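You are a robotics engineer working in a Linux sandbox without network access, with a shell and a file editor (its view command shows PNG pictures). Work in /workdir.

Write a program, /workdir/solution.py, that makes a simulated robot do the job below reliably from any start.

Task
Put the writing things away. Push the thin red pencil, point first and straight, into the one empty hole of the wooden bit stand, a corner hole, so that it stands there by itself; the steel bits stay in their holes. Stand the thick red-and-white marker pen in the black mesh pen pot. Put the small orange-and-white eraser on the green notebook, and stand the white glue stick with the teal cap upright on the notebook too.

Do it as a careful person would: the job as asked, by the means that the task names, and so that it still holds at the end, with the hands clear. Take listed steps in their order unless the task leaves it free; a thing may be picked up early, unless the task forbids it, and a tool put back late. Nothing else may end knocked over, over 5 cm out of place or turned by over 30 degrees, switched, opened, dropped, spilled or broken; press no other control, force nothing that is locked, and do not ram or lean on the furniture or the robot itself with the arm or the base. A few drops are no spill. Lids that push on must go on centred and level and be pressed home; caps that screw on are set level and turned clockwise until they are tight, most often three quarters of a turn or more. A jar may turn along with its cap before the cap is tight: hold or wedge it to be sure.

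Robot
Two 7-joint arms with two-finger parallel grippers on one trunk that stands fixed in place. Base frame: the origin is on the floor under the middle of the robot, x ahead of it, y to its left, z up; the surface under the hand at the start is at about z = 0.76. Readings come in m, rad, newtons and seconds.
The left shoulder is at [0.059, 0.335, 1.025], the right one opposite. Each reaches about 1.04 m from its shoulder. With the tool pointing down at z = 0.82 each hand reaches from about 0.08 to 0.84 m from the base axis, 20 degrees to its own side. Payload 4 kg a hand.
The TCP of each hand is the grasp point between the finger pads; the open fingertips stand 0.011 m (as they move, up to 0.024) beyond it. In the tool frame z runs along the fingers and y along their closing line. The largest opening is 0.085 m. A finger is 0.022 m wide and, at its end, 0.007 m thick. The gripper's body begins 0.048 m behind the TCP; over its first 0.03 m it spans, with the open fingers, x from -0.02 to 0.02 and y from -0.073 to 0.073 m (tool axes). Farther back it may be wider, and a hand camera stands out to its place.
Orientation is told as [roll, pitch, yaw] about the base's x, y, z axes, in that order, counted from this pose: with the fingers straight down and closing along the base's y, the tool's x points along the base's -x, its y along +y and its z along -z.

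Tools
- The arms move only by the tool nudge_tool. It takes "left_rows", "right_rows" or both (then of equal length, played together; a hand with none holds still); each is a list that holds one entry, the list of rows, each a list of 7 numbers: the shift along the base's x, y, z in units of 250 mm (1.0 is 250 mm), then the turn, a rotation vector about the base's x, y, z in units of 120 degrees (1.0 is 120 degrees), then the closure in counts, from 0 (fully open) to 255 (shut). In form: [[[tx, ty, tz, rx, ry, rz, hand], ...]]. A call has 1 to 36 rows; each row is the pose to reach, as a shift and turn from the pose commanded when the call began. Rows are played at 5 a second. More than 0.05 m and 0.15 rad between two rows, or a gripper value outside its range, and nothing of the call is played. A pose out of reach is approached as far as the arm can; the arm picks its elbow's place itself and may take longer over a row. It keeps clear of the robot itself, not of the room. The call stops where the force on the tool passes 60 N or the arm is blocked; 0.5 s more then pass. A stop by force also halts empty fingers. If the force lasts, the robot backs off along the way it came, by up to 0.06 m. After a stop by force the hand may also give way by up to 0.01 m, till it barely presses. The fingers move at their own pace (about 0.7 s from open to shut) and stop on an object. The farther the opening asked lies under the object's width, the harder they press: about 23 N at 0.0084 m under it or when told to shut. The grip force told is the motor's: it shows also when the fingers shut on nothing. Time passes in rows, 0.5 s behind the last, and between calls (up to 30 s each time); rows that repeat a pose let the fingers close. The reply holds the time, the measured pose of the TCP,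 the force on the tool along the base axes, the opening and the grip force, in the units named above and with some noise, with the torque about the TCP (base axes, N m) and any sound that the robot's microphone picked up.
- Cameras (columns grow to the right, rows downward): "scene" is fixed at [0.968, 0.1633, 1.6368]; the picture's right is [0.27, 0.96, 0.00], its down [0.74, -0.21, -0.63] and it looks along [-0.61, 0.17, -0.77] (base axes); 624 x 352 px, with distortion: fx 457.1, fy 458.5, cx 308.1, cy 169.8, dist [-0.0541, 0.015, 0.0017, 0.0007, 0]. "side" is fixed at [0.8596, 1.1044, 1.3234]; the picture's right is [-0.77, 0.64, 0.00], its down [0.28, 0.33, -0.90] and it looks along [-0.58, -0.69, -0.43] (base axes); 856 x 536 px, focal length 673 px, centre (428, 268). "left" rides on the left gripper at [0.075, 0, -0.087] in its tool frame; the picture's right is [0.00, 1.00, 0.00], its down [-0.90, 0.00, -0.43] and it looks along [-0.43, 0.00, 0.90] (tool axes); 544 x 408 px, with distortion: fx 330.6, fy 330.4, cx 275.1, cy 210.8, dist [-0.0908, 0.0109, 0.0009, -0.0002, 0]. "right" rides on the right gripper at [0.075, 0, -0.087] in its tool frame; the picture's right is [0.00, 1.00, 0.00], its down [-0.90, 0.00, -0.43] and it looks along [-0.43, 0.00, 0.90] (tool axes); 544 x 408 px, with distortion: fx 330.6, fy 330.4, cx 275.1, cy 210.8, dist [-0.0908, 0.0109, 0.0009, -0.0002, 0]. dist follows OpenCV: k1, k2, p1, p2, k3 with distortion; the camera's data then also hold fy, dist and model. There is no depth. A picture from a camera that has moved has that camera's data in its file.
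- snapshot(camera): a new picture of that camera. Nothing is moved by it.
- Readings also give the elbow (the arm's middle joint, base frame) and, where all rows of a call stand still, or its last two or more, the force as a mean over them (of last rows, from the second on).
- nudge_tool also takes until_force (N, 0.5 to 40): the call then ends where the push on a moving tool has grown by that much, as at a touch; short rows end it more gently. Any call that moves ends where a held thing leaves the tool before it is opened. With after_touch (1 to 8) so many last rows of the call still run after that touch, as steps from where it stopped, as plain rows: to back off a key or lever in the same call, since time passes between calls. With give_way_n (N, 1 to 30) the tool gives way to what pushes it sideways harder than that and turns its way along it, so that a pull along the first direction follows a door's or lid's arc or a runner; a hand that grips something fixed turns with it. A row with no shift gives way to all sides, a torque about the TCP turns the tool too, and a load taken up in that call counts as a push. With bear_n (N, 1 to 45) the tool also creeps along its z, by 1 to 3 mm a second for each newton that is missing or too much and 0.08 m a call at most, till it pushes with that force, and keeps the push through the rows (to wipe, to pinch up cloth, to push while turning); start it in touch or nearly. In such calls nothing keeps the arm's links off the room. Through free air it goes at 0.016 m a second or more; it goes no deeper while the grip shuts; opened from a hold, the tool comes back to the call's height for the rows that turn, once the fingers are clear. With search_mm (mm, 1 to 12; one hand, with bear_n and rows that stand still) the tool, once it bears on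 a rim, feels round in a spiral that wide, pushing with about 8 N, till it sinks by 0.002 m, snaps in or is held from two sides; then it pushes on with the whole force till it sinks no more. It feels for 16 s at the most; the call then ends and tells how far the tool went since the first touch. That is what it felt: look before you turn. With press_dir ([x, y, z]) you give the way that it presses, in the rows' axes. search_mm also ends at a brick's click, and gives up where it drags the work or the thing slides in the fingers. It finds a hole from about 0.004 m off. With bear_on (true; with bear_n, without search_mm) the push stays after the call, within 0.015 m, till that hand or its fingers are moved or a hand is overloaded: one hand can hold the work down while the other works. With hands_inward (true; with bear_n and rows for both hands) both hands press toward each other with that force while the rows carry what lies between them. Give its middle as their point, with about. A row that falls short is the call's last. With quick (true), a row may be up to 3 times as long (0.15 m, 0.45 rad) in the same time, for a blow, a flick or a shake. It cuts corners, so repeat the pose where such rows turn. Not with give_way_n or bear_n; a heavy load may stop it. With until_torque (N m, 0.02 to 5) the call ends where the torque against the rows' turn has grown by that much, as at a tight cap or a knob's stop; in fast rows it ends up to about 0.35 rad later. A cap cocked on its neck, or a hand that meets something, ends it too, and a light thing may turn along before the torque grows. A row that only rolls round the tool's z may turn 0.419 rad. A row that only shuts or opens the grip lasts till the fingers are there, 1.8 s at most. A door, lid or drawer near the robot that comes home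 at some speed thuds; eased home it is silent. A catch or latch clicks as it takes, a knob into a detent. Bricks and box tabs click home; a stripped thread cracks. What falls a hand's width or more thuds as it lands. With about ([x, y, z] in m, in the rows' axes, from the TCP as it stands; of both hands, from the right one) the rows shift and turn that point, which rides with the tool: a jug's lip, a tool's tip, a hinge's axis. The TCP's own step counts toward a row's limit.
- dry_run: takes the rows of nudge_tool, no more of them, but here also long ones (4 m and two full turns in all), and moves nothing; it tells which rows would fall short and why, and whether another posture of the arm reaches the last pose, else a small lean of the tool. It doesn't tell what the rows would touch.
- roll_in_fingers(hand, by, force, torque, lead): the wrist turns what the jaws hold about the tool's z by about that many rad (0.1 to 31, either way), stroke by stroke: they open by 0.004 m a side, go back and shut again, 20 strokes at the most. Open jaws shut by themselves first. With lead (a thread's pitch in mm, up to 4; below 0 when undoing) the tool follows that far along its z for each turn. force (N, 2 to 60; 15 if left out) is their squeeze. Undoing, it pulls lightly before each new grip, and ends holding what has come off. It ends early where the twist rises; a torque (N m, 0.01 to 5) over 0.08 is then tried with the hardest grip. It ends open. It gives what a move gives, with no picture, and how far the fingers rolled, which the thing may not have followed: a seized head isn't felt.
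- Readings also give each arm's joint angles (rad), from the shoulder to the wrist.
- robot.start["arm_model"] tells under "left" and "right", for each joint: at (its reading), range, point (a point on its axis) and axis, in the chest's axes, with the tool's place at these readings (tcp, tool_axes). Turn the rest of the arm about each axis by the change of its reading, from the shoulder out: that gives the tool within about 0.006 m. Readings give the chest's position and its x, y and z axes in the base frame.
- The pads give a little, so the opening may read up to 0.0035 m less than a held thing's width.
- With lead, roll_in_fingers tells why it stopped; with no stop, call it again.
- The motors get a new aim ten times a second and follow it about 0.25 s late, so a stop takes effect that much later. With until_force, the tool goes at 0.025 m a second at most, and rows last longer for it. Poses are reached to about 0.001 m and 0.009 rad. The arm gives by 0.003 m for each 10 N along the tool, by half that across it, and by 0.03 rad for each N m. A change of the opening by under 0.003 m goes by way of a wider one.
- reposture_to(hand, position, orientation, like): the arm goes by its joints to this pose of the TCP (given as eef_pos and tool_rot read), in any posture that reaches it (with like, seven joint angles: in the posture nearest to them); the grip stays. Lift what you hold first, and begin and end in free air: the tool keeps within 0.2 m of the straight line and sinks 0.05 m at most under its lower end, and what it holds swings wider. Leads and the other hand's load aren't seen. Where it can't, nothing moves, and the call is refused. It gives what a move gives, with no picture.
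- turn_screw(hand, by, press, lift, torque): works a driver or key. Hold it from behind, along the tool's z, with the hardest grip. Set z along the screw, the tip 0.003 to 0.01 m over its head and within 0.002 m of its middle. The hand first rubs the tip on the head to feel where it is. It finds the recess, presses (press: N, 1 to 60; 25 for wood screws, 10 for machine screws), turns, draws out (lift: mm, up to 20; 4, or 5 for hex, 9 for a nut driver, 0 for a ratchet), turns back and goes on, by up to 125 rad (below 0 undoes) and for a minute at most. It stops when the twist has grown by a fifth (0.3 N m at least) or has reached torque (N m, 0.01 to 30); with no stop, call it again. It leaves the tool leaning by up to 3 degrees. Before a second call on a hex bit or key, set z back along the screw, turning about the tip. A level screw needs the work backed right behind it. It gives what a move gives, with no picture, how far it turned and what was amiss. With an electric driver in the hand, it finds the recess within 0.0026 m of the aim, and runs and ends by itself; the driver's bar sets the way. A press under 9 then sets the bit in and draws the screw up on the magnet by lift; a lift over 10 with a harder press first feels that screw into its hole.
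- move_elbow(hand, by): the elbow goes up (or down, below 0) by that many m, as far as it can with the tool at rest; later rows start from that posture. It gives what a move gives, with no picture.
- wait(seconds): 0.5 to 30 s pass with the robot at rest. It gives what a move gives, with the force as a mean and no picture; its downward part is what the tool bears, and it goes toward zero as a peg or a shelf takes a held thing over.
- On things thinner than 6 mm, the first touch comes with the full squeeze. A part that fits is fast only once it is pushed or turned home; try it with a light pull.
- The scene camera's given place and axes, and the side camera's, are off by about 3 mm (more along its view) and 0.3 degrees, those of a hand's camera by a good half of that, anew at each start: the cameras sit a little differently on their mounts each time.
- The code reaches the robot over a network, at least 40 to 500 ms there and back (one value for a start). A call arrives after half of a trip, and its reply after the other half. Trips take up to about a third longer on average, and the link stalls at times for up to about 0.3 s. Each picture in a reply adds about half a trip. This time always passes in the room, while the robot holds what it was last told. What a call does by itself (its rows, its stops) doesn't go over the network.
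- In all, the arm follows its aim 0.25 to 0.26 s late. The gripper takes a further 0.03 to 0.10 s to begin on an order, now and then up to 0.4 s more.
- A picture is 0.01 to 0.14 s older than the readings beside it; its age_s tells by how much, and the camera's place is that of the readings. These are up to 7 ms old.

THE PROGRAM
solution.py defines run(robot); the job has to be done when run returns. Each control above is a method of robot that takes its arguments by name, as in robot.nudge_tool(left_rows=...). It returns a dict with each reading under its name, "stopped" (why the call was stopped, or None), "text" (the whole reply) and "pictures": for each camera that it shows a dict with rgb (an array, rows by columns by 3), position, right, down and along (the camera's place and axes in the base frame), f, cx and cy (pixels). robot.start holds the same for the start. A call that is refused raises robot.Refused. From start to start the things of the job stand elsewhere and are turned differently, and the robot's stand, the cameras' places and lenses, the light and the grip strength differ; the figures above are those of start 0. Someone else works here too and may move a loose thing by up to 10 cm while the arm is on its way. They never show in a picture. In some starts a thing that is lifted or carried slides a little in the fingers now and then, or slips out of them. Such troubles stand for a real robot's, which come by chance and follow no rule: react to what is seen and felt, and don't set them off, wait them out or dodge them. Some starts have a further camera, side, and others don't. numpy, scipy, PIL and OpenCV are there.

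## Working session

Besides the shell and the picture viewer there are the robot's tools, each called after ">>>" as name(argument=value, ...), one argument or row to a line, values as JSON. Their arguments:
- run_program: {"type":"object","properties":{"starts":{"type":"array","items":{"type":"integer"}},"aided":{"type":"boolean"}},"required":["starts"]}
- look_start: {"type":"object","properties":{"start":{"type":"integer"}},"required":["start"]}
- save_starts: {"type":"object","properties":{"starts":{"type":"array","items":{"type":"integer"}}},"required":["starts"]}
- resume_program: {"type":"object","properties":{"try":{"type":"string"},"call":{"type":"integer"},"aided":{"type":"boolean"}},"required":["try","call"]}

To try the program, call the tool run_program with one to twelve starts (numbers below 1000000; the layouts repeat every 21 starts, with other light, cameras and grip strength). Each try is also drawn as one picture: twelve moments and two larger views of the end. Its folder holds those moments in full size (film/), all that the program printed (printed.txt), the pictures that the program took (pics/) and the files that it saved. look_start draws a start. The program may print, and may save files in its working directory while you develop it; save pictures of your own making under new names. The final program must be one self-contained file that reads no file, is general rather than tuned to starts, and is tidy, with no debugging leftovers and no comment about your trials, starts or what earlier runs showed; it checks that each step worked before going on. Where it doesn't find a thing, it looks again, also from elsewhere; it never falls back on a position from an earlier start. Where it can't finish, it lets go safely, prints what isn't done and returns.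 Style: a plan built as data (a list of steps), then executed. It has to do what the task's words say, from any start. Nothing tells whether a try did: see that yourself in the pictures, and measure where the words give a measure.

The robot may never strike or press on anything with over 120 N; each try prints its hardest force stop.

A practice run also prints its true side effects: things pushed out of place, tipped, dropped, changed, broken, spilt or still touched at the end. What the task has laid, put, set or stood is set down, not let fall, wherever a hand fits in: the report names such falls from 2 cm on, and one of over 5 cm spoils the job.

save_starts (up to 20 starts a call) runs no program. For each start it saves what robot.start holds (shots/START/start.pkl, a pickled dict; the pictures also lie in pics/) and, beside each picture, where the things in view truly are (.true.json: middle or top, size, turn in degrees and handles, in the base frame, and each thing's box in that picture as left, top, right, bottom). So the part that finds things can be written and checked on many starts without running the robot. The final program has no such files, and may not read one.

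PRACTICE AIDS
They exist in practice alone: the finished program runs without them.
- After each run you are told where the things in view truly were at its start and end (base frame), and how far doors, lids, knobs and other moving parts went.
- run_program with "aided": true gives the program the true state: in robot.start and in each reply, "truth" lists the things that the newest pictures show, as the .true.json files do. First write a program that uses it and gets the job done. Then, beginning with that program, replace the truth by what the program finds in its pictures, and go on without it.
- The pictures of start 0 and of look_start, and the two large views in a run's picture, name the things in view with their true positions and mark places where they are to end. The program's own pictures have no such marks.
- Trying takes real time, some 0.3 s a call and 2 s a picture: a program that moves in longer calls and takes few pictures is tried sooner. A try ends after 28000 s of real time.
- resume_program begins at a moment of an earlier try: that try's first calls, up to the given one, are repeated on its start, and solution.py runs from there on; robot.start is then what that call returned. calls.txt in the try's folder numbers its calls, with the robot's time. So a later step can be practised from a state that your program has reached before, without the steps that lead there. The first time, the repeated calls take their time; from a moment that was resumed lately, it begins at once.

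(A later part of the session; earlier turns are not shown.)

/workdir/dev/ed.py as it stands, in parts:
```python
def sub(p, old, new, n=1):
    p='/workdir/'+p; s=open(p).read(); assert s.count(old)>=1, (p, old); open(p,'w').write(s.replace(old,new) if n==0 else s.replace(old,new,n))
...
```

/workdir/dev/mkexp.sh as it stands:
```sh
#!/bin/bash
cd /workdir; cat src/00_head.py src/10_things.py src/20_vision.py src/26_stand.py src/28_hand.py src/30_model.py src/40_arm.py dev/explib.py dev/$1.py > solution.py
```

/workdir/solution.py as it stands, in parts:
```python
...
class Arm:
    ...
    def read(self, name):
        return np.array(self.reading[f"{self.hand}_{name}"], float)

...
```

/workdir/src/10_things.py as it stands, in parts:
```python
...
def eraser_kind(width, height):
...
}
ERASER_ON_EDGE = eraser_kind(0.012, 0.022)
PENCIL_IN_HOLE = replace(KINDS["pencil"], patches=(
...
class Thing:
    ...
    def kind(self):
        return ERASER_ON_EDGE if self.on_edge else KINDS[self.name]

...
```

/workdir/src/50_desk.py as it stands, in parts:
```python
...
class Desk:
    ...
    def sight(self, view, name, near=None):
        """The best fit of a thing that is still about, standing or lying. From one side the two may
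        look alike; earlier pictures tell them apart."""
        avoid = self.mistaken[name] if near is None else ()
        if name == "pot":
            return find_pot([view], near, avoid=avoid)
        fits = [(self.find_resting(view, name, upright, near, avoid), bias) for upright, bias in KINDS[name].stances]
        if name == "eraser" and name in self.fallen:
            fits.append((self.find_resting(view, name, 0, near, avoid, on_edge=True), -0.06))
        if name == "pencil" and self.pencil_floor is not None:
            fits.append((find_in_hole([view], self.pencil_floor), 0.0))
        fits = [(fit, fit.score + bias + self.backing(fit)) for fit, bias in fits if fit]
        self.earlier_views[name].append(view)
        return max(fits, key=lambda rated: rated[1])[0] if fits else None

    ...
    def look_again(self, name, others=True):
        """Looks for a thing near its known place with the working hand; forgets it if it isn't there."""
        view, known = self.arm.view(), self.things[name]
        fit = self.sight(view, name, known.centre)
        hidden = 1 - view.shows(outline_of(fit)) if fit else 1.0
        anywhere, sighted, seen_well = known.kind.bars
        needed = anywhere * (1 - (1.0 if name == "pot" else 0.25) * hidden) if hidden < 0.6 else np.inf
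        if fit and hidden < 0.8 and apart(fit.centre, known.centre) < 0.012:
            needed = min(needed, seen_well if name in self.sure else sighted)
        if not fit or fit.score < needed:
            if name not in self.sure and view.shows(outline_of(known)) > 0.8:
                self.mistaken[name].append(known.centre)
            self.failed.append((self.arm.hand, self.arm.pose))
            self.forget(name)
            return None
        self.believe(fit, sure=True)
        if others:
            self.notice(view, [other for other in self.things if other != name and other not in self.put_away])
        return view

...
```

```bash
cd /workdir && cat src/70_put.py
```

```text
# ---------------------------------------------------------------- putting away

HOLE_CONTRAST = 0.35
MOST_SLIDE = 0.05           # a load may hang this much lower in the fingers than where it was gripped
# The pencil's lean toward the hand and to the side, before and after it is propped on the hole's rim.
FIRST_LEAN, LAST_LEAN = np.radians([-1.3, 0.4]), np.radians([0.35, 1.65])
SKID = np.radians(3.1)      # with more lean than this its point slides away


def find_empty_hole(desk):
    """Looks closely at the stand's four corner holes, from further sides while in doubt."""
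    votes = np.zeros(len(CORNER_HOLES))
    for _ in range(4):
        stand = desk.locate("stand")
        desk.look_at(stand.centre, 0.24, tilts=(0.2, 0.45))
        view = desk.look_again("stand")
        desk.failed.append((desk.arm.hand, desk.arm.pose))
        if view:
            desk.believe(fit_holes(view, desk.things["stand"]))
            corners = desk.things["stand"].point(CORNER_HOLES)
            if view.shows(corners) > 0.99:
                votes += emptiness(view, corners)
            if np.diff(np.sort(votes))[-1] > 0.1:
                desk.hole = CORNER_HOLES[np.argmax(votes)]
                desk.failed.clear()
                return
    raise Setback("no corner hole looks empty")


def outward(desk):
    """The level direction from the empty hole to its corner of the stand."""
    return desk.things["stand"].frame @ unit(np.sign(desk.hole) * [1, 1, 0])


def hole_spots(desk, step):
    return np.array([[*desk.things["stand"].point(desk.hole - HOLE_DEPTH * UP), 0.0]])


def pot_spots(desk, step):
    return np.array([[*desk.things["pot"].centre[:2], TABLE + POT_FLOOR, 0.0]])


def notebook_spots(desk, step):
    """Places well inside the cover. The first thing goes off the middle, to leave room for the second."""
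    notebook = desk.things["notebook"]
    local = grid((-0.05, -0.025, 0.0, 0.025, 0.05), (-0.03, 0.0, 0.03), (notebook.height / 2,))
    points = notebook.point(local)
    others = [thing for thing in desk.things.values()
              if thing.name not in ("notebook", step.thing) and notebook.inset(thing.centre) > 0]
    free = np.abs(local[:, 0]) > 0.04
    if others:
        free = np.array([min(apart(point, other.centre) for other in others) > 0.065 for point in points])
    return np.column_stack([points, 30 * np.linalg.norm(local[:, :2], axis=1) + 30 * ~free])


def see_target(desk, step):
    return desk.look_again(step.target, others=False)


def see_hole(desk, step):
    """Places the stand anew by its empty hole, or forgets it if that isn't about where it should be."""
    view, stand = desk.arm.view(), desk.things["stand"]
    hole, contrast = centre_hole(view, stand.point(desk.hole))
    if contrast < HOLE_CONTRAST or emptiness(view, hole[None])[0] < 0.3:
        desk.forget("stand")
        return None
    desk.believe(replace(stand, centre=stand.centre + hole - stand.point(desk.hole)))
    return view


def bring(desk, step, see):
    """Carries the load to just over its target, following that if it is moved.
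    Gives the pose in which to put it and the last picture."""
    arm, view = desk.arm, None
    for _ in range(6):
        prepare(desk, step)
        poses, costs = puts_for(desk, step, arm.hand, arm.load)
        if costs.min() > RULED_OUT:
            raise Setback(f"the {arm.hand} hand can't get at the {step.target}")
        hovers = moved(poses, *step.hover)
        costs += 2 * desk.hazard(arm.load, hovers) * (step.target != "stand")
        choice = np.argmin(costs + desk.effort(arm.hand, hovers))
        if view and arm.is_at(hovers[choice], 0.02, 0.15):
            return poses[choice], view
        desk.go(arm, hovers, costs, then=lambda choice: [moved(poses[choice], up=step.over), poses[choice]])
        view = see(desk, step)
    raise Setback(f"the {step.target} doesn't stay where it was seen")


def let_go(desk, back=0.08):
    """Opens the fingers and draws them away; the thing is taken to be where they left it."""
    arm = desk.arm
    load, arm.load = arm.load, None
    desk.believe(load.at(arm.pose))
    arm.set_fingers(min(load.width + RELEASE, MAX_OPENING))
    with suppress(Stalled):
        arm.follow(moved(arm.pose, back=0.6 * back), moved(arm.pose, back=back, up=0.03))


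def free_places(desk):
    """Places known to have room for the load, and the dislike of each: where it or a longer thing
    lay at first, and where it was last taken from."""
    name = desk.arm.load.name
    last = desk.taken_with[name]
    longer = [other for other in desk.taken_with if KINDS[other].size[0] > KINDS[name].size[0]]
    return [(desk.first_seen[name], 0.0), (last.load.at(last.pose), 25.0),
            *((desk.first_seen[other], 2.0) for other in longer if not desk.first_seen[other].upright)]


def ways_to_rest(desk):
    """Poses that set the load down on a free place, and their costs. It is best turned as the thing was."""
    arm, turns, poses, costs = desk.arm, YAWS[::2], [], []
    for place, dislike in free_places(desk):
        load = arm.load
        if load.endwise and load.tilt < 0 and not place.upright:
            load = replace(load, down=np.cross(load.down, [0, 1, 0]))
        yaws = place.yaw - load.at(pose_of(place.centre, 0.0, load.tilt)).yaw + turns
        poses.extend(pose_with(load.foot, np.append(place.centre[:2], TABLE), yaws, load.tilt))
        costs.extend(dislike + np.where(place.upright, 10.0, 30 * np.abs(np.sin(turns)) + 2 * np.abs(turns)))
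    return np.array(poses), costs + desk.pose_costs(arm, np.array(poses))


def lay_down(desk, poses, costs):
    """Lowers the load at the cheapest of these poses until it touches, and lets go."""
    arm = desk.arm
    desk.go(arm, moved(poses, up=0.04), costs)
    arm.lower(moved(arm.pose, up=-0.055), step=0.003)
    let_go(desk, back=0.0)


def put_back(desk):
    lay_down(desk, *ways_to_rest(desk))


def lay_anew(desk, step):
    """Sets the load down so that a grip serves for its step."""
    poses, costs = ways_to_rest(desk)
    for index in np.flatnonzero(costs < RULED_OUT):
        costs[index] += best_grip(desk, step, desk.arm.load.at(poses[index]))[1]
    lay_down(desk, poses, costs + RULED_OUT * (costs >= RULED_OUT))
    desk.bad_grips.clear()


def pull_out(desk):
    """Draws the pencil out of the hole and lays it down again, to take it afresh."""
    arm = desk.arm
    arm.follow(pose_of(arm.position - 0.015 * arm.axes @ arm.load.down, *arm.pose[3:]), moved(arm.pose, up=0.045))
    desk.pencil_floor = None
    put_back(desk)


def set_down(desk, step):
    """Lowers the load onto its target until it touches, and lets go there."""
    pose, _ = bring(desk, step, see_target)
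    arm = desk.arm
    desk.go(arm, moved(pose, up=step.over))
    if not arm.lower(moved(pose, up=-0.025), step=0.004):
        raise Setback(f"the {step.thing} met nothing where the {step.target} should be")
    if arm.position[2] > pose[2] + MOST_SLIDE:
        desk.forget(step.target)
        raise Setback(f"the {step.thing} met something on its way down")
    let_go(desk)


def turn_face_up(desk, step):
    """An eraser that has landed on its edge is laid flat. One that lies face down is taken by one end,
    set on the other a little past upright, and left to settle on its other face."""
    tipping = replace(step, ends=(1, -1), holds=((0.05, 0.96, 0),))
    for _ in range(3):
        line_up(desk, step)
        eraser = desk.things[step.thing]
        if eraser.on_edge:
            print("  the eraser lies on its edge")
            take(desk, step)
        elif not shows_lettering(desk.arm.view(), eraser):
            print("  the eraser lies face down")
            take(desk, tipping)
            tilt = desk.arm.load.tilt - 0.3
            desk.arm.load = replace(desk.arm.load, down=np.array([-np.sin(tilt), 0.0, np.cos(tilt)]))
        else:
            return
        set_down(desk, step)
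        desk.forget(step.thing)


def stand_in_pot(desk, step):
    """Sets the marker down in the pot. If it slips right over the pot, it may be there all the same."""
    try:
        set_down(desk, step)
    except Slipped as slip:
        place = desk.last_seen["pot"]
        if apart(desk.arm.position, place) > 0.07:
            raise
        print(f"  {slip} over the pot")
        desk.believe(Thing("marker", place + 0.025 * UP, UP))
        desk.arm.set_fingers(0.04)
        desk.arm.follow(moved(desk.arm.pose, up=0.07))


def pencil_lean(desk):
    """Looks at the held pencil and gives its lean as a level vector."""
    arm = desk.arm
    desk.watch.update(arm.view())
    return -(arm.axes @ arm.load.down) * [1, 1, 0]


def prop_up(desk):
    """The hole is too wide to hold the pencil upright, unless its point lies against the wall and
    it leans a little onto the rim there. So the point is drawn to the wall, toward the hand and
    to one side, and set on the floor; only then is the pencil tipped that way."""
    arm, stand = desk.arm, desk.things["stand"]
    floor, lean = arm.position[2], pencil_lean(desk)
    near = level(stand.yaw + np.round((arm.pose[3] - stand.yaw) / (np.pi / 2)) * np.pi / 2)
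    side = np.cross(UP, near)
    ways = np.array([near, np.copysign(1.0, lean @ side) * side])
    arm.edge(0.003 * UP, np.cross(UP, FIRST_LEAN @ ways - lean), about=arm.in_room(arm.load.foot))
    drags = np.array([[0.003, 0.0, 0.0], [0.004, 0.003, 0.25], [0.005, 0.004, 1.0]])
    arm.shift(*drags @ np.vstack([ways, (floor - 0.001 - arm.position[2]) * UP]))
    for _ in range(3):
        lacking = np.maximum(LAST_LEAN - ways @ pencil_lean(desk), 0.0)
        if lacking.max() < np.radians(0.35):
            break
        arm.shift(0.11 * lacking @ ways - 0.0002 * UP)


def release_pencil(desk):
    """Opens the fingers just clear of the propped pencil. If it follows a pad, they take it again."""
    arm = desk.arm
    desk.pencil_floor = arm.in_room(arm.load.foot)
    arm.set_fingers(arm.load.width + 0.008)
    if abs(pencil_lean(desk) @ arm.axes[:, 1]) > SKID:
        arm.set_fingers(SHUT)
        pull_out(desk)
        raise Setback("the pencil didn't stand by itself")
    let_go(desk)
    if gauge_lean(desk).slope > TOPPLED:
        raise Setback("the pencil toppled in the hole")


def probe(desk, aim, yaw, depth):
    """Lowers the pencil over a point until it meets something. Gives where its point then
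    seems to be, and the picture."""
    arm = desk.arm
    pose = pose_with(arm.load.foot, aim, yaw, arm.load.tilt)
    height = max(arm.position[2] - pose[2], 0.005)
    arm.follow(moved(arm.pose, up=pose[2] + height - arm.position[2]), moved(pose, up=height))
    touched = arm.lower(moved(pose, up=-depth), step=0.002 if height < 0.01 else 0.003)
    view = arm.view()
    desk.watch.update(view)
    tip = arm.in_room(arm.load.foot)
    if not touched or tip[2] > aim[2] + 0.009:
        desk.forget("stand")
        raise Setback("the pencil doesn't meet the stand where it should")
    return tip, view


def push_in(desk, step):
    """Rests the pencil's point on the wood beside the hole, where one picture shows exactly how
    far apart the two are, then pushes it home and sets it plumb."""
    pose, view = bring(desk, step, see_hole)
    desk.watch.update(view)
    stand, sideways = desk.things["stand"], axes_of(pose)[:, 1]
    hole = stand.point(desk.hole)
    desk.pencil_floor = hole - HOLE_DEPTH * UP
    tip, view = probe(desk, hole + np.copysign(0.0105, sideways @ outward(desk)) * sideways, pose[3], 0.012)
    seen, contrast = centre_hole(view, hole)
    aim = tip + seen - view.on_plane(view.project(tip), hole[2])[0]
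    for offset in np.vstack([[0, 0, 0], circle(0.002, 5)]) if contrast > HOLE_CONTRAST else ():
        tip, _ = probe(desk, aim + offset, pose[3], HOLE_DEPTH + 0.005)
        if tip[2] < aim[2] - 0.7 * HOLE_DEPTH:
            prop_up(desk)
            return release_pencil(desk)
    desk.forget("stand")
    raise Setback("the pencil doesn't find the hole")


def pencil_stands(desk, views):
    fit = find_in_hole(views, desk.pencil_floor)
    return fit if fit.score > 0.7 and fit.slope < TOPPLED else None


def marker_stands(desk, views):
    place = desk.last_seen["pot"]
    fit = find_in_pot(views[-1], place)
    good = fit.score > 0.73 and views[-1].shows(outline_of(fit)) > 0.7
    return replace(fit, centre=np.append(place[:2], fit.centre[2]), axis=UP) if good else None


def on_notebook(name, upright):
    def check(desk, views):
        fit, notebook = desk.sight(views[-1], name, desk.things[name].centre), desk.things.get("notebook")
        good = fit and fit.score > fit.kind.bars[0] - 0.06 and fit.upright == upright and not fit.on_edge
        return fit if good and notebook and notebook.inset(fit.centre) > 0.02 else None
    return check
```

```bash
cd /workdir && cat src/40_arm.py src/30_model.py
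```

```text
# ---------------------------------------------------------------- moving

ROW_TIME = 0.2
ROW_UNITS = np.repeat([0.25, np.radians(120)], 3)
TOOL_AT_REST = np.diag([-1.0, 1.0, -1.0])   # the tool's axes at roll, pitch and yaw 0
SHUT = 0.0
TOUCH = 3.0                                 # newtons


def spread_along(corners, shares):
    """Poses at these shares of the time that a route takes."""
    times = np.append(0, np.cumsum(duration(np.diff(corners, axis=0)) + 1e-6))
    return np.column_stack([np.interp(shares * times[-1], times, values) for values in corners.T])


class Arm:
    """One arm with its hand and camera."""

    def __init__(self, robot, hand):
        self.robot, self.hand, self.reading = robot, hand, robot.start
        chest = np.array(robot.start["chest position"])
        base = np.array(robot.start["arm_model"][hand]["point"][0])
        self.shoulder = chest + [base[0], base[1], 0.0] @ np.array(robot.start["chest axes"])
        self.opening = MAX_OPENING
        self.load = None

    def read(self, name):
        return np.array(self.reading[f"{self.hand}_{name}"], float)

    @property
    def position(self):
        return self.read("eef_pos")

    @property
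    def axes(self):
        return Rotation.from_euler("xyz", self.read("tool_rot")).as_matrix() @ TOOL_AT_REST

    @property
    def pose(self):
        axes = self.axes
        return pose_of(self.position, np.arctan2(axes[0, 1], -axes[1, 1]), np.arctan2(axes[2, 0], -axes[2, 2]))

    @property
    def roll(self):
        return JOINT_SIGNS[self.hand][6] * self.read("joint angles")[6]

    def in_room(self, local):
        return self.position + np.asarray(local) @ self.axes.T

    def in_tool(self, point):
        return (point - self.position) @ self.axes

    def is_at(self, pose, distance, angle):
        miss = nearest_turn(pose, self.pose) - self.pose
        return np.linalg.norm(miss[:3]) < distance and np.linalg.norm(miss[3:]) < angle

    def balls(self):
        if self.load is None:
            return hand_balls(self.opening)
        return np.vstack([hand_balls(self.load.width), self.load.balls()])

    def view(self, picture=None):
        """What the hand's camera sees past the fingers and their load."""
        picture = picture or self.robot.snapshot(camera=self.hand)["pictures"][self.hand]
        covered = finger_corners(float(self.read("width"))) + ([self.load.corners()] if self.load else [])
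        return View(picture, [self.in_room(corners) for corners in covered])

    def changes(self, poses):
        """The shifts and turns that lead through these poses; the turns may grow past half a circle."""
        turns = Rotation.from_matrix(axes_of(poses) @ self.axes.T).as_rotvec()
        for before, turn in zip(turns, turns[1:]):
            if np.linalg.norm(turn - before) > np.pi:
                turn -= 2 * np.pi * unit(turn)
        return np.hstack([poses[:, :3] - self.position, turns])

    def rows(self, changes):
        closure = min(round((MAX_OPENING - self.opening) * 3000), 255)
        return {f"{self.hand}_rows": [[[*row, closure] for row in (changes / ROW_UNITS).tolist()]]}

    def call(self, control, **arguments):
        """Makes a move, checks that the load is still there and tells whether the move was stopped."""
        try:
            self.reading = control(**arguments)
        except self.robot.Refused as refusal:
            raise Stalled(f"a move was refused: {refusal}") from None
        if self.load and self.read("width") < 0.55 * self.load.width:
            name, self.load = self.load.name, None
            raise Slipped(f"the {name} slipped out of the fingers")
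        return bool(self.reading["stopped"])

    def nudge(self, changes, **options):
        return self.call(self.robot.nudge_tool, **self.rows(changes), **options)

    def corners(self, poses):
        corners = np.array([self.pose, *poses])
        corners[:, 3] = np.unwrap(corners[:, 3])
        return corners

    def follow(self, *poses):
        """Goes through these poses in straight lines, starting and ending gently."""
        corners = self.corners(poses)
        count = int(np.ceil(duration(np.diff(corners, axis=0)).sum() / ROW_TIME - 1.4))
        pace = np.array([0.5] + [1.0] * max(count, 0) + [0.65, 0.3, 0.08])
        way = spread_along(corners, np.cumsum(pace) / pace.sum())
        turned = np.linalg.norm(np.diff(way[:, 3:], axis=0), axis=1).sum()
        for part in np.array_split(way, max(len(way) // 36, int(turned / 2.8)) + 1):
            if self.nudge(self.changes(part)):
                raise Stalled(f"the {self.hand} arm was stopped on its way")
        if not self.is_at(corners[-1], 0.008, 0.05):
            raise Stalled(f"the {self.hand} arm fell short of its goal")

    def lower(self, pose, step):
        """Goes down to a pose in small steps, first lining up with it, and tells whether it met something."""
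        drop = self.position[2] - pose[2]
        count = int(np.clip(np.ceil(drop / step), 1, 35))
        way = np.array([moved(pose, up=drop * share) for share in np.linspace(1, 0, count + 1)])
        return self.nudge(self.changes(way), until_force=TOUCH)

    def edge(self, shift, turn=(0.0, 0.0, 0.0), about=None):
        """Makes a small shift, and a small turn (a rotation vector) about a point."""
        options = {} if about is None else {"about": (about - self.position).tolist()}
        self.nudge(np.outer([0.3, 0.6, 0.85, 1.0, 1.0], [*shift, *turn]), **options)

    def shift(self, *shifts):
        """Goes slowly through these small shifts from where it is."""
        corners = np.vstack([np.zeros(3), *shifts])
        way = np.vstack([*(np.linspace(a, b, 4)[1:] for a, b in zip(corners, corners[1:])), corners[-1]])
        self.nudge(np.hstack([way, np.zeros_like(way)]))

    def set_fingers(self, opening):
        self.opening = opening
        self.nudge(np.zeros((1, 6)))

    def reaches(self, *poses):
        """Asks the robot whether the arm can go through these poses from where it is."""
        way = spread_along(self.corners(poses), np.linspace(0, 1, 37)[1:])
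        try:
            return "fall short" not in self.robot.dry_run(**self.rows(self.changes(way)))["text"]
        except self.robot.Refused:
            return False

    def travel(self, goal, posts, hazard, then=()):
        """Goes round the posts to a pose from which the poses `then` can be reached.
        Tells whether there was such a way."""
        start, balls, roll = self.pose, self.balls(), self.roll
        route, cost = best_route(start, wound(self.shoulder, goal, start, roll),
                                 lambda routes: route_cost(self.shoulder, roll, routes, balls, posts, hazard))
        way = spread_along(route, np.linspace(0, 1, 61)[1:])
        if cost > RULED_OUT or not self.reaches(*way, *then):
            return False
        self.follow(*way)
        return True

    @property
    def twisted(self):
        """Whether the elbow has strayed far from the posture for which the routes are planned."""
        return abs(self.read("joint angles")[2]) > 1.0

    def raise_elbow(self):
        """Goes by the joints into the planned posture, ending at the present pose in free air."""
        with suppress(self.robot.Refused):
            self.reading = self.robot.reposture_to(
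                hand=self.hand, position=self.position.tolist(), orientation=self.read("tool_rot").tolist(),
                like=(JOINT_SIGNS[self.hand] * posture(self.shoulder, self.pose)[0]).tolist())

    def unwind(self):
        """Rises to where the upper arm can stand upright, and raises the elbow there."""
        ahead = unit((self.position - self.shoulder) * [1, 1, 0])
        easy = pose_of(self.shoulder + 0.36 * ahead + 0.13 * UP, self.pose[3], 0.0)
        with suppress(Stalled):
            self.follow(moved(self.pose, up=0.6 * max(easy[2] - self.position[2], 0.0)), easy)
        if self.position[2] > easy[2] - 0.08:
            self.raise_elbow()


# ---------------------------------------------------------------- choosing poses and routes

UPPER_ARM, FOREARM, WRIST_TO_TCP = 0.4208, 0.3143, 0.3095
JOINT_SIGNS = {"left": np.array([-1, 1, 1, 1, 1, 1, 1]), "right": np.array([1, 1, -1, 1, -1, 1, -1])}
# Lowest and highest angles: shoulder swing (outward), elbow, forearm roll, wrist, tool roll.
EASY = np.array([[-0.8, 0.6, -1.8, 0.5, -2.4], [1.8, 2.2, 1.8, 1.7, 2.4]])
UTMOST = np.array([[-1.5, 0.2, -2.8, 0.12, -3.4], [2.4, 2.5, 2.8, 1.98, 3.4]])
RULED_OUT = 100.0           # costs are counted in seconds; this much means "not this way"
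SPEED, TURN_SPEED = 0.22, 0.66
CRUISE = TABLE + 0.11       # on the way, hand and load stay above this ...
BERTH = 0.03                # ... and this far from every known thing
YAWS = np.linspace(-np.pi, np.pi, 24, endpoint=False)


def posture(shoulder, poses):
    """Joint angles, elbow and wrist of the arm with its elbow up."""
    axes = axes_of(poses)
    wrist = poses[..., :3] - WRIST_TO_TCP * axes[..., 2]
    way = wrist - shoulder
    reach = np.linalg.norm(way, axis=-1)
    cosine = (reach ** 2 - UPPER_ARM ** 2 - FOREARM ** 2) / (2 * UPPER_ARM * FOREARM)
    bend = np.arccos(np.clip(cosine, -1, 1)) - np.maximum(cosine - 1, 0)
    swing = np.arctan2(way[..., 1], way[..., 0])
    lean = np.arccos(way[..., 2] / reach) - np.arctan2(FOREARM * np.sin(bend), UPPER_ARM + FOREARM * np.cos(bend))
    forearm = tool_frame(swing, np.pi - lean - bend) * [-1, -1, 1]
    hand = np.swapaxes(forearm, -1, -2) @ axes * [-1, -1, 1]
    angles = [swing, lean, np.zeros_like(lean), bend, np.arctan2(hand[..., 1, 2], hand[..., 0, 2]),
              np.arccos(np.clip(hand[..., 2, 2], -1, 1)), np.arctan2(hand[..., 2, 1], -hand[..., 2, 0])]
    return np.stack(angles, -1), wrist - FOREARM * forearm[..., 2], wrist


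def strain(shoulder, angles):
    """The cost of postures near the ends of the joints' ranges."""
    angles = angles[..., [0, 3, 4, 5, 6]] * [np.sign(shoulder[1]), 1, 1, 1, 1]
    excess = np.maximum(((angles[..., None, :] - EASY) / (UTMOST - EASY)).max(-2), 0)
    return (5 * excess ** 2 + RULED_OUT * ramp(excess, 1.0, 1.1)).sum(-1)


def placed(shoulder, poses, balls):
    """Middles and radii of the tool's balls and of the forearm's at these poses."""
    _, elbow, wrist = posture(shoulder, poses)
    middles = poses[..., None, :3] + balls[:, :3] @ np.swapaxes(axes_of(poses), -1, -2)
    forearm = wrist[..., None, :] + np.array([[0.25], [0.5], [0.75]]) * (elbow - wrist)[..., None, :]
    return np.concatenate([middles, forearm], -2), np.append(balls[:, 3], [0.055] * 3)


def posts_of(thing):
    """Upright cylinders (x, y, radius, top) that enclose a thing."""
    length, width, _ = thing.kind.size
    if thing.upright:
        return [[*thing.centre[:2], thing.kind.sway + (width + length * thing.slope) / 2, thing.top]]
    if thing.name == "notebook":
        points = thing.point(grid((-0.072, 0, 0.072), (-0.043, 0.043), (0,)))
        middles = [[*point[:2], 0.038, thing.top] for point in points]
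    else:
        along = np.linspace(-1, 1, int(length / 0.03) + 1) * (length - width) / 2
        top = thing.top + (BIT_HEIGHT if thing.name == "stand" else 0.0)
        middles = [[*(thing.centre + x * thing.axis)[:2], 0.55 * width, top] for x in along]
    corners = grid((-1, 1), (-1, 1), (0,)) * (np.array(thing.kind.size) / 2 - 0.007) if width > 0.05 else ()
    return middles + [[*thing.point(corner)[:2], 0.009, thing.top] for corner in corners]


def gaps(middles, radii, posts):
    """Each ball's distance from the nearest post."""
    beside = np.hypot(middles[..., :1] - posts[:, 0], middles[..., 1:2] - posts[:, 1]) - posts[:, 2]
    above = middles[..., 2:] - posts[:, 3]
    outside = np.hypot(np.maximum(beside, 0), np.maximum(above, 0))
    return (outside + np.minimum(np.maximum(beside, above), 0)).min(-1) - radii


def pose_cost(shoulder, poses, balls, posts):
    """The cost of poses that strain the arm or bring it close to things."""
    gap = gaps(*placed(shoulder, poses, balls), posts).min(-1)
    closeness = 10 * ramp(gap, BERTH, 0.0) ** 2 + 10 * ramp(gap, 0.008, 0.002) + RULED_OUT * ramp(gap, 0.002, -0.004)
    return strain(shoulder, posture(shoulder, poses)[0]) + closeness


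def duration(steps):
    """How long the arm takes for these changes of pose."""
    return np.maximum(np.linalg.norm(steps[..., :3], axis=-1) / SPEED,
                      np.linalg.norm(steps[..., 3:], axis=-1) / TURN_SPEED)


def nearest_turn(poses, start):
    """The same poses with their yaw counted the short way round from `start`."""
    return pose_of(poses[..., :3], start[..., 3] + wrap(poses[..., 3] - start[..., 3]), poses[..., 4])


def wound(shoulder, poses, start, roll=None):
    """The same poses with their yaw counted the way round that the last joint, now at `roll`,
    can go from `start`."""
    before, after = posture(shoulder, start)[0], posture(shoulder, poses)[0]
    roll = before[6] if roll is None else roll + wrap(before[6] - roll)
    nearest = roll + wrap(after[..., 6] - roll)
    turn = after[..., 0] - before[0] + roll - np.where(np.abs(nearest) < 3.25, nearest, after[..., 6])
    return nearest_turn(poses, pose_of(poses[..., :3], start[3] + turn, 0.0))


def route_cost(shoulder, roll, routes, balls, posts, hazard):
    """The cost of routes of equally many corners; `roll` is the last joint's present angle,
    and `hazard` gives the further cost of a second spent at a pose."""
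    steps = np.diff(routes, axis=1)
    share = np.linspace(0, 1, 12, endpoint=False)[:, None]
    poses = (routes[:, :-1, None] + share * steps[:, :, None]).reshape(len(routes), -1, 5)
    poses = np.concatenate([poses, routes[:, -1:]], 1)
    angles = np.unwrap(posture(shoulder, poses)[0], axis=1)
    angles[..., 6] += 2 * np.pi * np.round((roll - angles[:, :1, 6]) / (2 * np.pi))
    strains = strain(shoulder, angles)
    middles, radii = placed(shoulder, poses, balls)
    gap, height = gaps(middles, radii, posts), middles[..., 2] - radii
    least_gap, least_height = BERTH, CRUISE
    for end in (slice(0, 1), slice(-1, None)):
        away = middles - middles[:, end]
        least_gap = np.minimum(least_gap, gap[:, end] - 0.002 + 0.25 * np.linalg.norm(away, axis=-1))
        least_height = np.minimum(least_height, height[:, end] - 0.004 + 0.7 * np.linalg.norm(away[..., :2], axis=-1))
    closeness = np.maximum(least_gap - gap, 0).max((1, 2)) + 0.4 * np.maximum(least_height - height, 0).max((1, 2))
    length = duration(steps).sum(1) + 2 * np.linalg.norm(steps[..., :3], axis=-1).sum(1)
    length += 30 * np.tanh((duration(np.diff(poses, axis=1)) * hazard(poses[:, 1:])).sum(1) / 30)
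    return length + np.maximum(strains.max(1) - strains[:, 0], strains[:, -1]) + RULED_OUT * closeness / 0.015


def best_route(start, goal, cost):
    """Bends the straight way at two corners for as long as that lowers its cost."""
    rng = np.random.default_rng(0)
    route = np.linspace(start, goal, 4)
    raised = np.array([[start, moved(start, up=up), moved(goal, up=max(start[2] + up - goal[2], 0)), goal]
                       for up in (0.03, 0.06, 0.1, 0.15, 0.2, 0.26)])
    trials = np.concatenate([route[None], raised])
    for spread in (1.0, 1.0, 1.0, 0.7, 0.7, 0.5, 0.5, 0.5, 0.3, 0.3, 0.2, 0.2):
        costs = cost(trials)
        route = trials[np.argmin(costs)]
        trials = np.repeat(route[None], 40, 0)
        changes = rng.normal(size=(36, 2, 5)) * (rng.random((36, 2, 5)) < 0.3)
        trials[4:, 1:3] += changes * spread * [0.05, 0.05, 0.07, 0.6, 0.4]
        trials[1:4] += np.array([0.15, 0.4, 1.0])[:, None, None] * (np.linspace(start, goal, 4) - route)
    return route, float(costs.min())
```

```bash
cd /workdir && cat dev/ed.py dev/hook.py dev/build.sh && python - <<'E'
import sys; sys.path.insert(0,'dev')
from ed import *
sub('src/10_things.py','ERASER_ON_EDGE = eraser_kind(0.012, 0.022)','ERASER_ON_EDGE = replace(eraser_kind(0.012, 0.022), bars=(0.9, 0.87, 0.8))')
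sub('src/50_desk.py','anywhere, sighted, seen_well = known.kind.bars','anywhere, sighted, seen_well = (fit or known).kind.bars')
sub('src/50_desk.py','on_edge=True), -0.06))','on_edge=True), -0.08))')
E
dev/build.sh dev && python -c "import ast;ast.parse(open('solution.py').read())" && cat src/20_vision.py
```

```text
def sub(p, old, new, n=1):
    p='/workdir/'+p; s=open(p).read(); assert s.count(old)>=1, (p, old); open(p,'w').write(s.replace(old,new) if n==0 else s.replace(old,new,n))
def between(p, a, b, new):
    p='/workdir/'+p; s=open(p).read(); i=s.index(a); j=s.index(b,i) if b else len(s); open(p,'w').write(s[:i]+new+s[j:])


# ======== DEV HOOK ========
import time as _time, traceback as _tb, pickle as _pk
_LIMIT = 520
class _Abort(Exception): pass
_LOG = open("log.txt", "w")
_T = {}
_N = {'pencil':'pencil','marker pen':'marker','glue stick':'glue','eraser':'eraser','notebook':'notebook','bit stand':'stand','pen pot':'pot'}
def _log(*a):
    print(*a, file=_LOG); _LOG.flush()
def _f(v, k=3): return '[' + ' '.join(f'{x:.{k}f}' for x in np.ravel(v)) + ']'
class _Proxy:
    def __init__(s, r):
        s._r = r; s.start = r.start; s.Refused = r.Refused; s.n = 0; s.t = 0; s.last = {}; s.desk = None; s.truth(r.start, True)
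    def truth(s, reply, quiet=False):
        for t in reply.get('truth', []):
            if 'hole' in t['name']: _T['hole'] = t
            n = _N.get(t['name'])
            if n:
                o = _T.get(n); _T[n] = t
                if o and (np.linalg.norm(np.array(o['centre']) - t['centre']) > 0.0025):
                    _log(f"      TRUTH {n} {_f(o['centre'])} -> {_f(t['centre'])} yaw {o['yaw']}->{t['yaw']} tilt {t.get('tilt')} z {t.get('foot_top_z')}")
    def __getattr__(s, name):
        def call(**kw):
            s.n += 1
            try: r = getattr(s._r, name)(**kw)
            except s.Refused as e:
                _log(f'#{s.n} {name} REFUSED {e}'); s.n -= 1; raise
            if name == 'snapshot':
                _log(f"#{s.n} snap {kw['camera']}"); s.truth(r)
                p = dict(r['pictures'][kw['camera']]); p['rgb'] = cv2.imencode('.png', np.asarray(p['rgb'], np.uint8))[1]
                _pk.dump(dict(picture=p, camera=kw['camera'], truth=dict(_T), reading=s.last.get(kw['camera']), load=s.desk and s.desk.arm and s.desk.arm.load and vars(s.desk.arm.load)), open(f'v{s.n:03d}.pkl', 'wb'))
            elif name == 'dry_run':
                if 'fall short' in r['text']: _log(f"#{s.n} dry {r['text'][:330]!r}")
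            else:
                h = kw.get('hand') or ('left' if 'left_rows' in kw else 'right'); rows = kw.get(h + '_rows', [[]])[0]
                s.last[h] = {k: v for k, v in r.items() if k.startswith(h)}
                if r['time_s'] > _LIMIT: raise _Abort()
                R = Rotation.from_euler('xyz', r[h + '_tool_rot']).as_matrix() @ TOOL_AT_REST
                _log(f"#{s.n} t{r['time_s']} {name[:5]} {h[0]} n{len(rows)}{' uf' if 'until_force' in kw else ''} p{_f(r[h+'_eef_pos'],4)} y{np.degrees(np.arctan2(R[0,1],-R[1,1])):.0f} t{np.degrees(np.arctan2(R[2,0],-R[2,2])):.0f} w{r[h+'_width']} f{_f(r[h+'_force'],1)} q{_f(r[h+'_joint angles'][2:],1)}"
                     + (f" STOP {r['stopped'][:110]}" if r['stopped'] else '') + ''.join(f' {k}={r[k]}' for k in r if 'sound' in k or 'hear' in k))
            return r
        return call
def _err(t):
    n = t.name
    if n not in _T: return ''
    d = t.centre - _T[n]['centre']; y = np.degrees(t.yaw) - _T[n]['yaw'] + (90 if n == 'notebook' else 0)
    y = (y + 90) % 180 - 90 if n in ('notebook', 'stand') else (y + 180) % 360 - 180
    return f"err {_f(d*1e3,0)}" + ('' if t.upright else f' {y:.1f}')
_believe = Desk.believe
def _b(s, t, sure=False):
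    _log(f"    see {t.name} {t.score:.2f} {_f(t.centre[:2])}{' up' if t.upright else ''}{' EDGE' if t.on_edge else ''} {_err(t)}"); _believe(s, t, sure)
Desk.believe = _b
def _wrap(name, show):
    f = globals()[name]
    def g(*a, **k):
        t0 = _time.process_time(); r = f(*a, **k); _log(f'    {name} {show(r, *a)} cpu {_time.process_time()-t0:.1f}'); return r
    globals()[name] = g
_wrap('best_grip', lambda r, *a: f'{r[0].hand} {_f(r[0].pose,2)} w{r[0].load.width} cost {r[1]:.1f}')
_wrap('best_route', lambda r, *a: f'to {_f(a[1],2)} cost {r[1]:.1f}')
_wrap('emptiness', lambda r, v, h: f"{_f(r,2)} true {np.argmin([apart(p,_T['hole']['top']) for p in h]) if 'hole' in _T else ''}")
_wrap('centre_hole', lambda r, v, h: f"{r[1]:.2f} shift {_f((r[0]-h)[:2]*1e3,1)} err {_f((r[0]-_T['hole']['top'])[:2]*1e3,1) if 'hole' in _T else ''}")
#, lambda r, v, t, ax: f"{_f(r,4)} shift {_f((r-t)*1e3,1)} true {_T.get('pencil',{}).get('centre')} {_T.get('pencil',{}).get('tilt')} {_T.get('pencil',{}).get('foot_top_z')}")
_wrap('find_in_hole', lambda r, *a: f'{r.score:.2f} lean {_f(-r.axis[:2],3)} {_err(r)}')
_wrap('find_in_pot', lambda r, *a: f'{r.score:.2f} {_f(r.axis,2)} {_err(r)}')
_wrap('lay_anew', lambda r, *a: 'LAID ANEW')
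_look = Desk.look_again
def _la(s, name, *a, **k):
    old = s.things[name].centre; sight = s.sight; got = []
    def spy(view, n, near=None):
        f = sight(view, n, near)
        if n == name: got.append((f, view))
        return f
    s.sight = spy
    try: r = _look(s, name, *a, **k)
    finally: del s.sight
    if not r:
        f, v = got[0]; _log(f'    LOST {name}', f and f'{f.score:.2f} shows {v.shows(outline_of(f)):.2f} {_err(f)}')
    return r
Desk.look_again = _la
_init = Desk.__init__
def _i(s, robot):
    robot.desk = s; s.arm = None; _init(s, robot)
Desk.__init__ = _i
_wrap('paint_ends', lambda r, *a: f'{_f(np.array(r)*1e3,2)}')
_upd = PencilWatch.update
def _u(s, view):
    _upd(s, view); a = s.arm; d = -(a.axes @ a.load.down); t = _T.get('pencil'); h = _T.get('hole')
    _log(f"    WATCH lean {_f(np.degrees(d[:2]),2)} tip {_f(a.in_room(a.load.foot),4)} centre {_f(a.in_room(a.load.centre),4)} true {t and (t['centre'], t['yaw'], t.get('foot_top_z'))} hole {h and h['top']}")
PencilWatch.update = _u
_print = print
def print(*a, **k):
    _print(*a, **k)
    if 'file' not in k: _log('>>>', *a)
_run = run
def run(robot):
    try: _run(_Proxy(robot))
    except _Abort: print('ABORT')
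    except Exception:
        _log(_tb.format_exc()); raise
#!/bin/bash
cd /workdir; cat src/*.py > solution.py
[ "$1" = dev ] && cat dev/hook.py >> solution.py
python3 -c "import ast;ast.parse(open('solution.py').read())" && wc -l solution.py
2007 solution.py


# ---------------------------------------------------------------- seeing

FOUND = 0.62    # a fit this good counts as a sighting
UNSEEN = 0.55   # what a hidden point adds to a fit


def colour_maps(rgb):
    """For each colour name, and for "edge", how much each pixel looks like it (0 to 1)."""
    rgb = rgb.astype(np.float32) / 255
    hue, sat, value = cv2.split(cv2.cvtColor(rgb, cv2.COLOR_RGB2HSV))
    contrast = cv2.morphologyEx(cv2.GaussianBlur(rgb, (0, 0), 1.0), cv2.MORPH_GRADIENT, np.ones((5, 5))).max(2)
    hue = (hue + 60) % 360 - 60
    coloured = ramp(sat * value, 0.05, 0.11)

    def hues(low, high, soft):
        return ramp(hue, low - soft, low + soft) * ramp(hue, high + soft, high - soft) * coloured

    lit = ramp(value, 0.22, 0.36)
    maps = {
        "red": hues(-16, 14, 3) * ramp(sat, 0.38, 0.58),
        "pink": hues(-16, 17, 4) * ramp(sat, 0.18, 0.32) * lit,
        "orange": hues(11.5, 38, 2) * ramp(sat - 0.14 * ramp(hue, 17, 29), 0.26, 0.42) * ramp(value, 0.26, 0.46),
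        "tan": hues(20, 46, 4) * ramp(sat, 0.22, 0.40) * lit,
        "wood": hues(22, 42, 4) * ramp(sat, 0.22, 0.34) * ramp(sat, 0.82, 0.70) * ramp(value, 0.28, 0.44),
        "green": hues(85, 145, 8) * ramp(sat, 0.18, 0.30),
        "teal": hues(155, 195, 6) * ramp(sat, 0.25, 0.42),
        "white": ramp(sat, 0.38, 0.24) * ramp(value, 0.15, 0.85),
        "edge": ramp(contrast, 0.06, 0.2),
    }
    maps["bright orange"] = maps["orange"] * ramp(value, 0.48, 0.68)
    return {name: image.astype(np.float32) for name, image in maps.items()}


def sample(image, pixels):
    """The image's values at pixel positions of any shape."""
    flat = np.clip(pixels, -9, 9999).reshape(-1, 2).astype(np.float32)
    padded = np.resize(flat, (len(flat) // 1024 + 1, 1024, 2))
    values = cv2.remap(image, padded, None, cv2.INTER_LINEAR, borderMode=cv2.BORDER_CONSTANT)
    return values.reshape(-1)[:len(flat)].reshape(pixels.shape[:-1])


class View:
    """A picture with its camera. `covered` lists corner sets of what blocks the view."""

    def __init__(self, picture, covered=()):
        self.rgb = np.asarray(picture["rgb"], np.uint8)
        self.eye = np.array(picture["position"], float)
        self.axes = np.array([picture[key] for key in ("right", "down", "along")], float)
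        self.focal = np.array([picture["f"], picture.get("fy", picture["f"])], float)
        self.middle = np.array([picture["cx"], picture["cy"]], float)
        self.dist = np.array(picture.get("dist", np.zeros(5)), float)
        self.colour = colour_maps(self.rgb)
        self.shade = np.log(self.rgb.astype(np.float32).mean(2) + 12)
        self.open = np.ones(self.rgb.shape[:2], np.float32)
        for corners in covered:
            hull = cv2.convexHull(np.round(self.project(corners, limit=9.0)).astype(np.int32))
            cv2.fillConvexPoly(self.open, hull, 0.0)

    def project(self, points, limit=1.3):
        local = (np.asarray(points) - self.eye) @ self.axes.T
        depth = np.maximum(local[..., 2], 1e-3)
        x, y = np.clip(local[..., 0] / depth, -limit, limit), np.clip(local[..., 1] / depth, -limit, limit)
        k1, k2, p1, p2 = self.dist[:4]
        r2 = np.minimum(x * x + y * y, 2.0)
        scale = 1 + r2 * (k1 + k2 * r2)
        u = x * scale + 2 * p1 * x * y + p2 * (r2 + 2 * x * x)
        v = y * scale + 2 * p2 * x * y + p1 * (r2 + 2 * y * y)
        return np.stack([u, v], -1) * self.focal + self.middle

    def rays(self, pixels):
        matrix = np.array([[self.focal[0], 0, self.middle[0]], [0, self.focal[1], self.middle[1]], [0, 0, 1]])
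        flat = cv2.undistortPoints(np.array(pixels, float).reshape(-1, 1, 2), matrix, self.dist)[:, 0]
        return unit(np.column_stack([flat, np.ones(len(flat))]) @ self.axes)

    def on_plane(self, pixels, z):
        rays = self.rays(pixels)
        return self.eye + rays * ((z - self.eye[2]) / np.minimum(rays[:, 2:], -1e-3))

    def shows(self, points):
        """The share of these points that is in the picture and not covered."""
        return float(sample(self.open, self.project(points)).mean())

    def match(self, kind, centres, axes, tops=UP):
        """How well the picture agrees (0 to 1) with a thing of this kind at each of many poses."""
        end_on = 0.0
        if kind.round:
            tops = self.eye - centres
            tops = tops - axes * (tops * axes).sum(-1, keepdims=True)
            end_on = ramp(np.linalg.norm(tops, axis=-1), 0.06, 0.025)
        tops = unit(np.broadcast_to(tops, centres.shape))
        frames = np.stack([axes, np.cross(tops, axes), tops], 1)
        total = 0.0
        for colour, wanted, weight, points in kind.patches:
            pixels = self.project(centres[:, None] + points @ frames)
            value, seen = sample(self.colour[colour], pixels), sample(self.open, pixels)
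            agreement = (seen * (value if wanted else 1 - value) + (1 - seen) * UNSEEN).mean(1)
            if colour != kind.key:
                agreement += end_on * (UNSEEN - agreement)
            total = total + weight * np.log(0.1 + 0.9 * agreement)
        return np.exp(total / sum(patch[2] for patch in kind.patches))


def climb(score, start, steps, shrinks=5):
    """Pattern search for the best parameters; `score` rates many sets at once."""
    best, moves = np.array(start, float), grid(*[(0, -1, 1)] * len(steps)) * steps
    for _ in range(40):
        scores = score(best + moves)
        index = int(np.argmax(scores))
        best = best + moves[index]
        if index == 0:
            moves, shrinks = moves / 2, shrinks - 1
            if shrinks == 0:
                break
    return best, float(scores[index])


def in_workspace(points):
    return (points[..., 0] > 0.15) & (points[..., 0] < 1.2) & (np.abs(points[..., 1]) < 1.2)


def find(view, name, support=TABLE, upright=0, near=None, within=0.15, avoid=(), on_edge=False):
    """The best fit of a thing that rests at the height `support`, or None. It lies level, or
    stands with its x pointing up (`upright` 1) or down (-1)."""
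    kind = ERASER_ON_EDGE if on_edge else KINDS[name]
    z = support + kind.size[0 if upright else 2] / 2
    mask = (view.colour[kind.key] * view.open > 0.5).astype(np.uint8)
    _, labels, stats, _ = cv2.connectedComponentsWithStats(mask)
    if len(rows) < 4:
        return None
    seeds = view.on_plane(np.column_stack([columns, rows]), z + upright * kind.key_x)
    pixel_area = (np.linalg.norm(seeds - view.eye, axis=1) / view.focal[0]) ** 2
    keep = in_workspace(seeds) & (stats[labels[rows, columns], cv2.CC_STAT_AREA] * pixel_area < 0.06)
    if near is not None:
        keep &= np.linalg.norm(seeds[:, :2] - near[:2], axis=1) < within + abs(kind.key_x)
    for place in avoid:
        keep &= np.linalg.norm(seeds[:, :2] - place[:2], axis=1) > kind.size[0] / 2
    if not keep.any():
        return None
    cell = max(0.005, kind.size[1] / 5)
    seeds = seeds[keep]
    seeds = seeds[np.unique(np.round(seeds[:, :2] / cell), axis=0, return_index=True)[1], :2]
    seeds = seeds[::len(seeds) // 700 + 1]
    if near is not None and not kind.round:     # its middle may be hidden
        seeds = np.vstack([seeds, near[:2] + disc(3.7 * cell, cell / 2)])
    yaws = [0.0] if upright else np.linspace(-np.pi, np.pi, 60 if name == "pencil" else 24, endpoint=False)

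    def poses(params):
        axes = np.tile(upright * UP, (len(params), 1)) if upright else level(params[:, 2])
        return np.column_stack([params[:, :2], np.full(len(params), z)]), axes

    def score(params):
        return view.match(kind, *poses(params))

    guesses = np.column_stack([np.repeat(seeds, len(yaws), 0), np.tile(yaws, len(seeds))])
    if not upright:
        guesses[:, :2] -= kind.key_x * level(guesses[:, 2])[:, :2]
    scores = score(guesses)
    fits = []
    for _ in range(4):
        guess = guesses[np.argmax(scores)]
        fits.append(climb(score, guess, [0.004, 0.004, 0.06]))
        alike = np.linalg.norm(guesses[:, :2] - guess[:2], axis=1) < 0.03
        scores[alike & (np.abs(wrap(guesses[:, 2] - guess[2])) < 0.8)] = 0.0
    params, quality = max(fits, key=lambda fit: fit[1])
    centres, axes = poses(params[None])
    return Thing(name, centres[0], axes[0], quality, on_edge)
```

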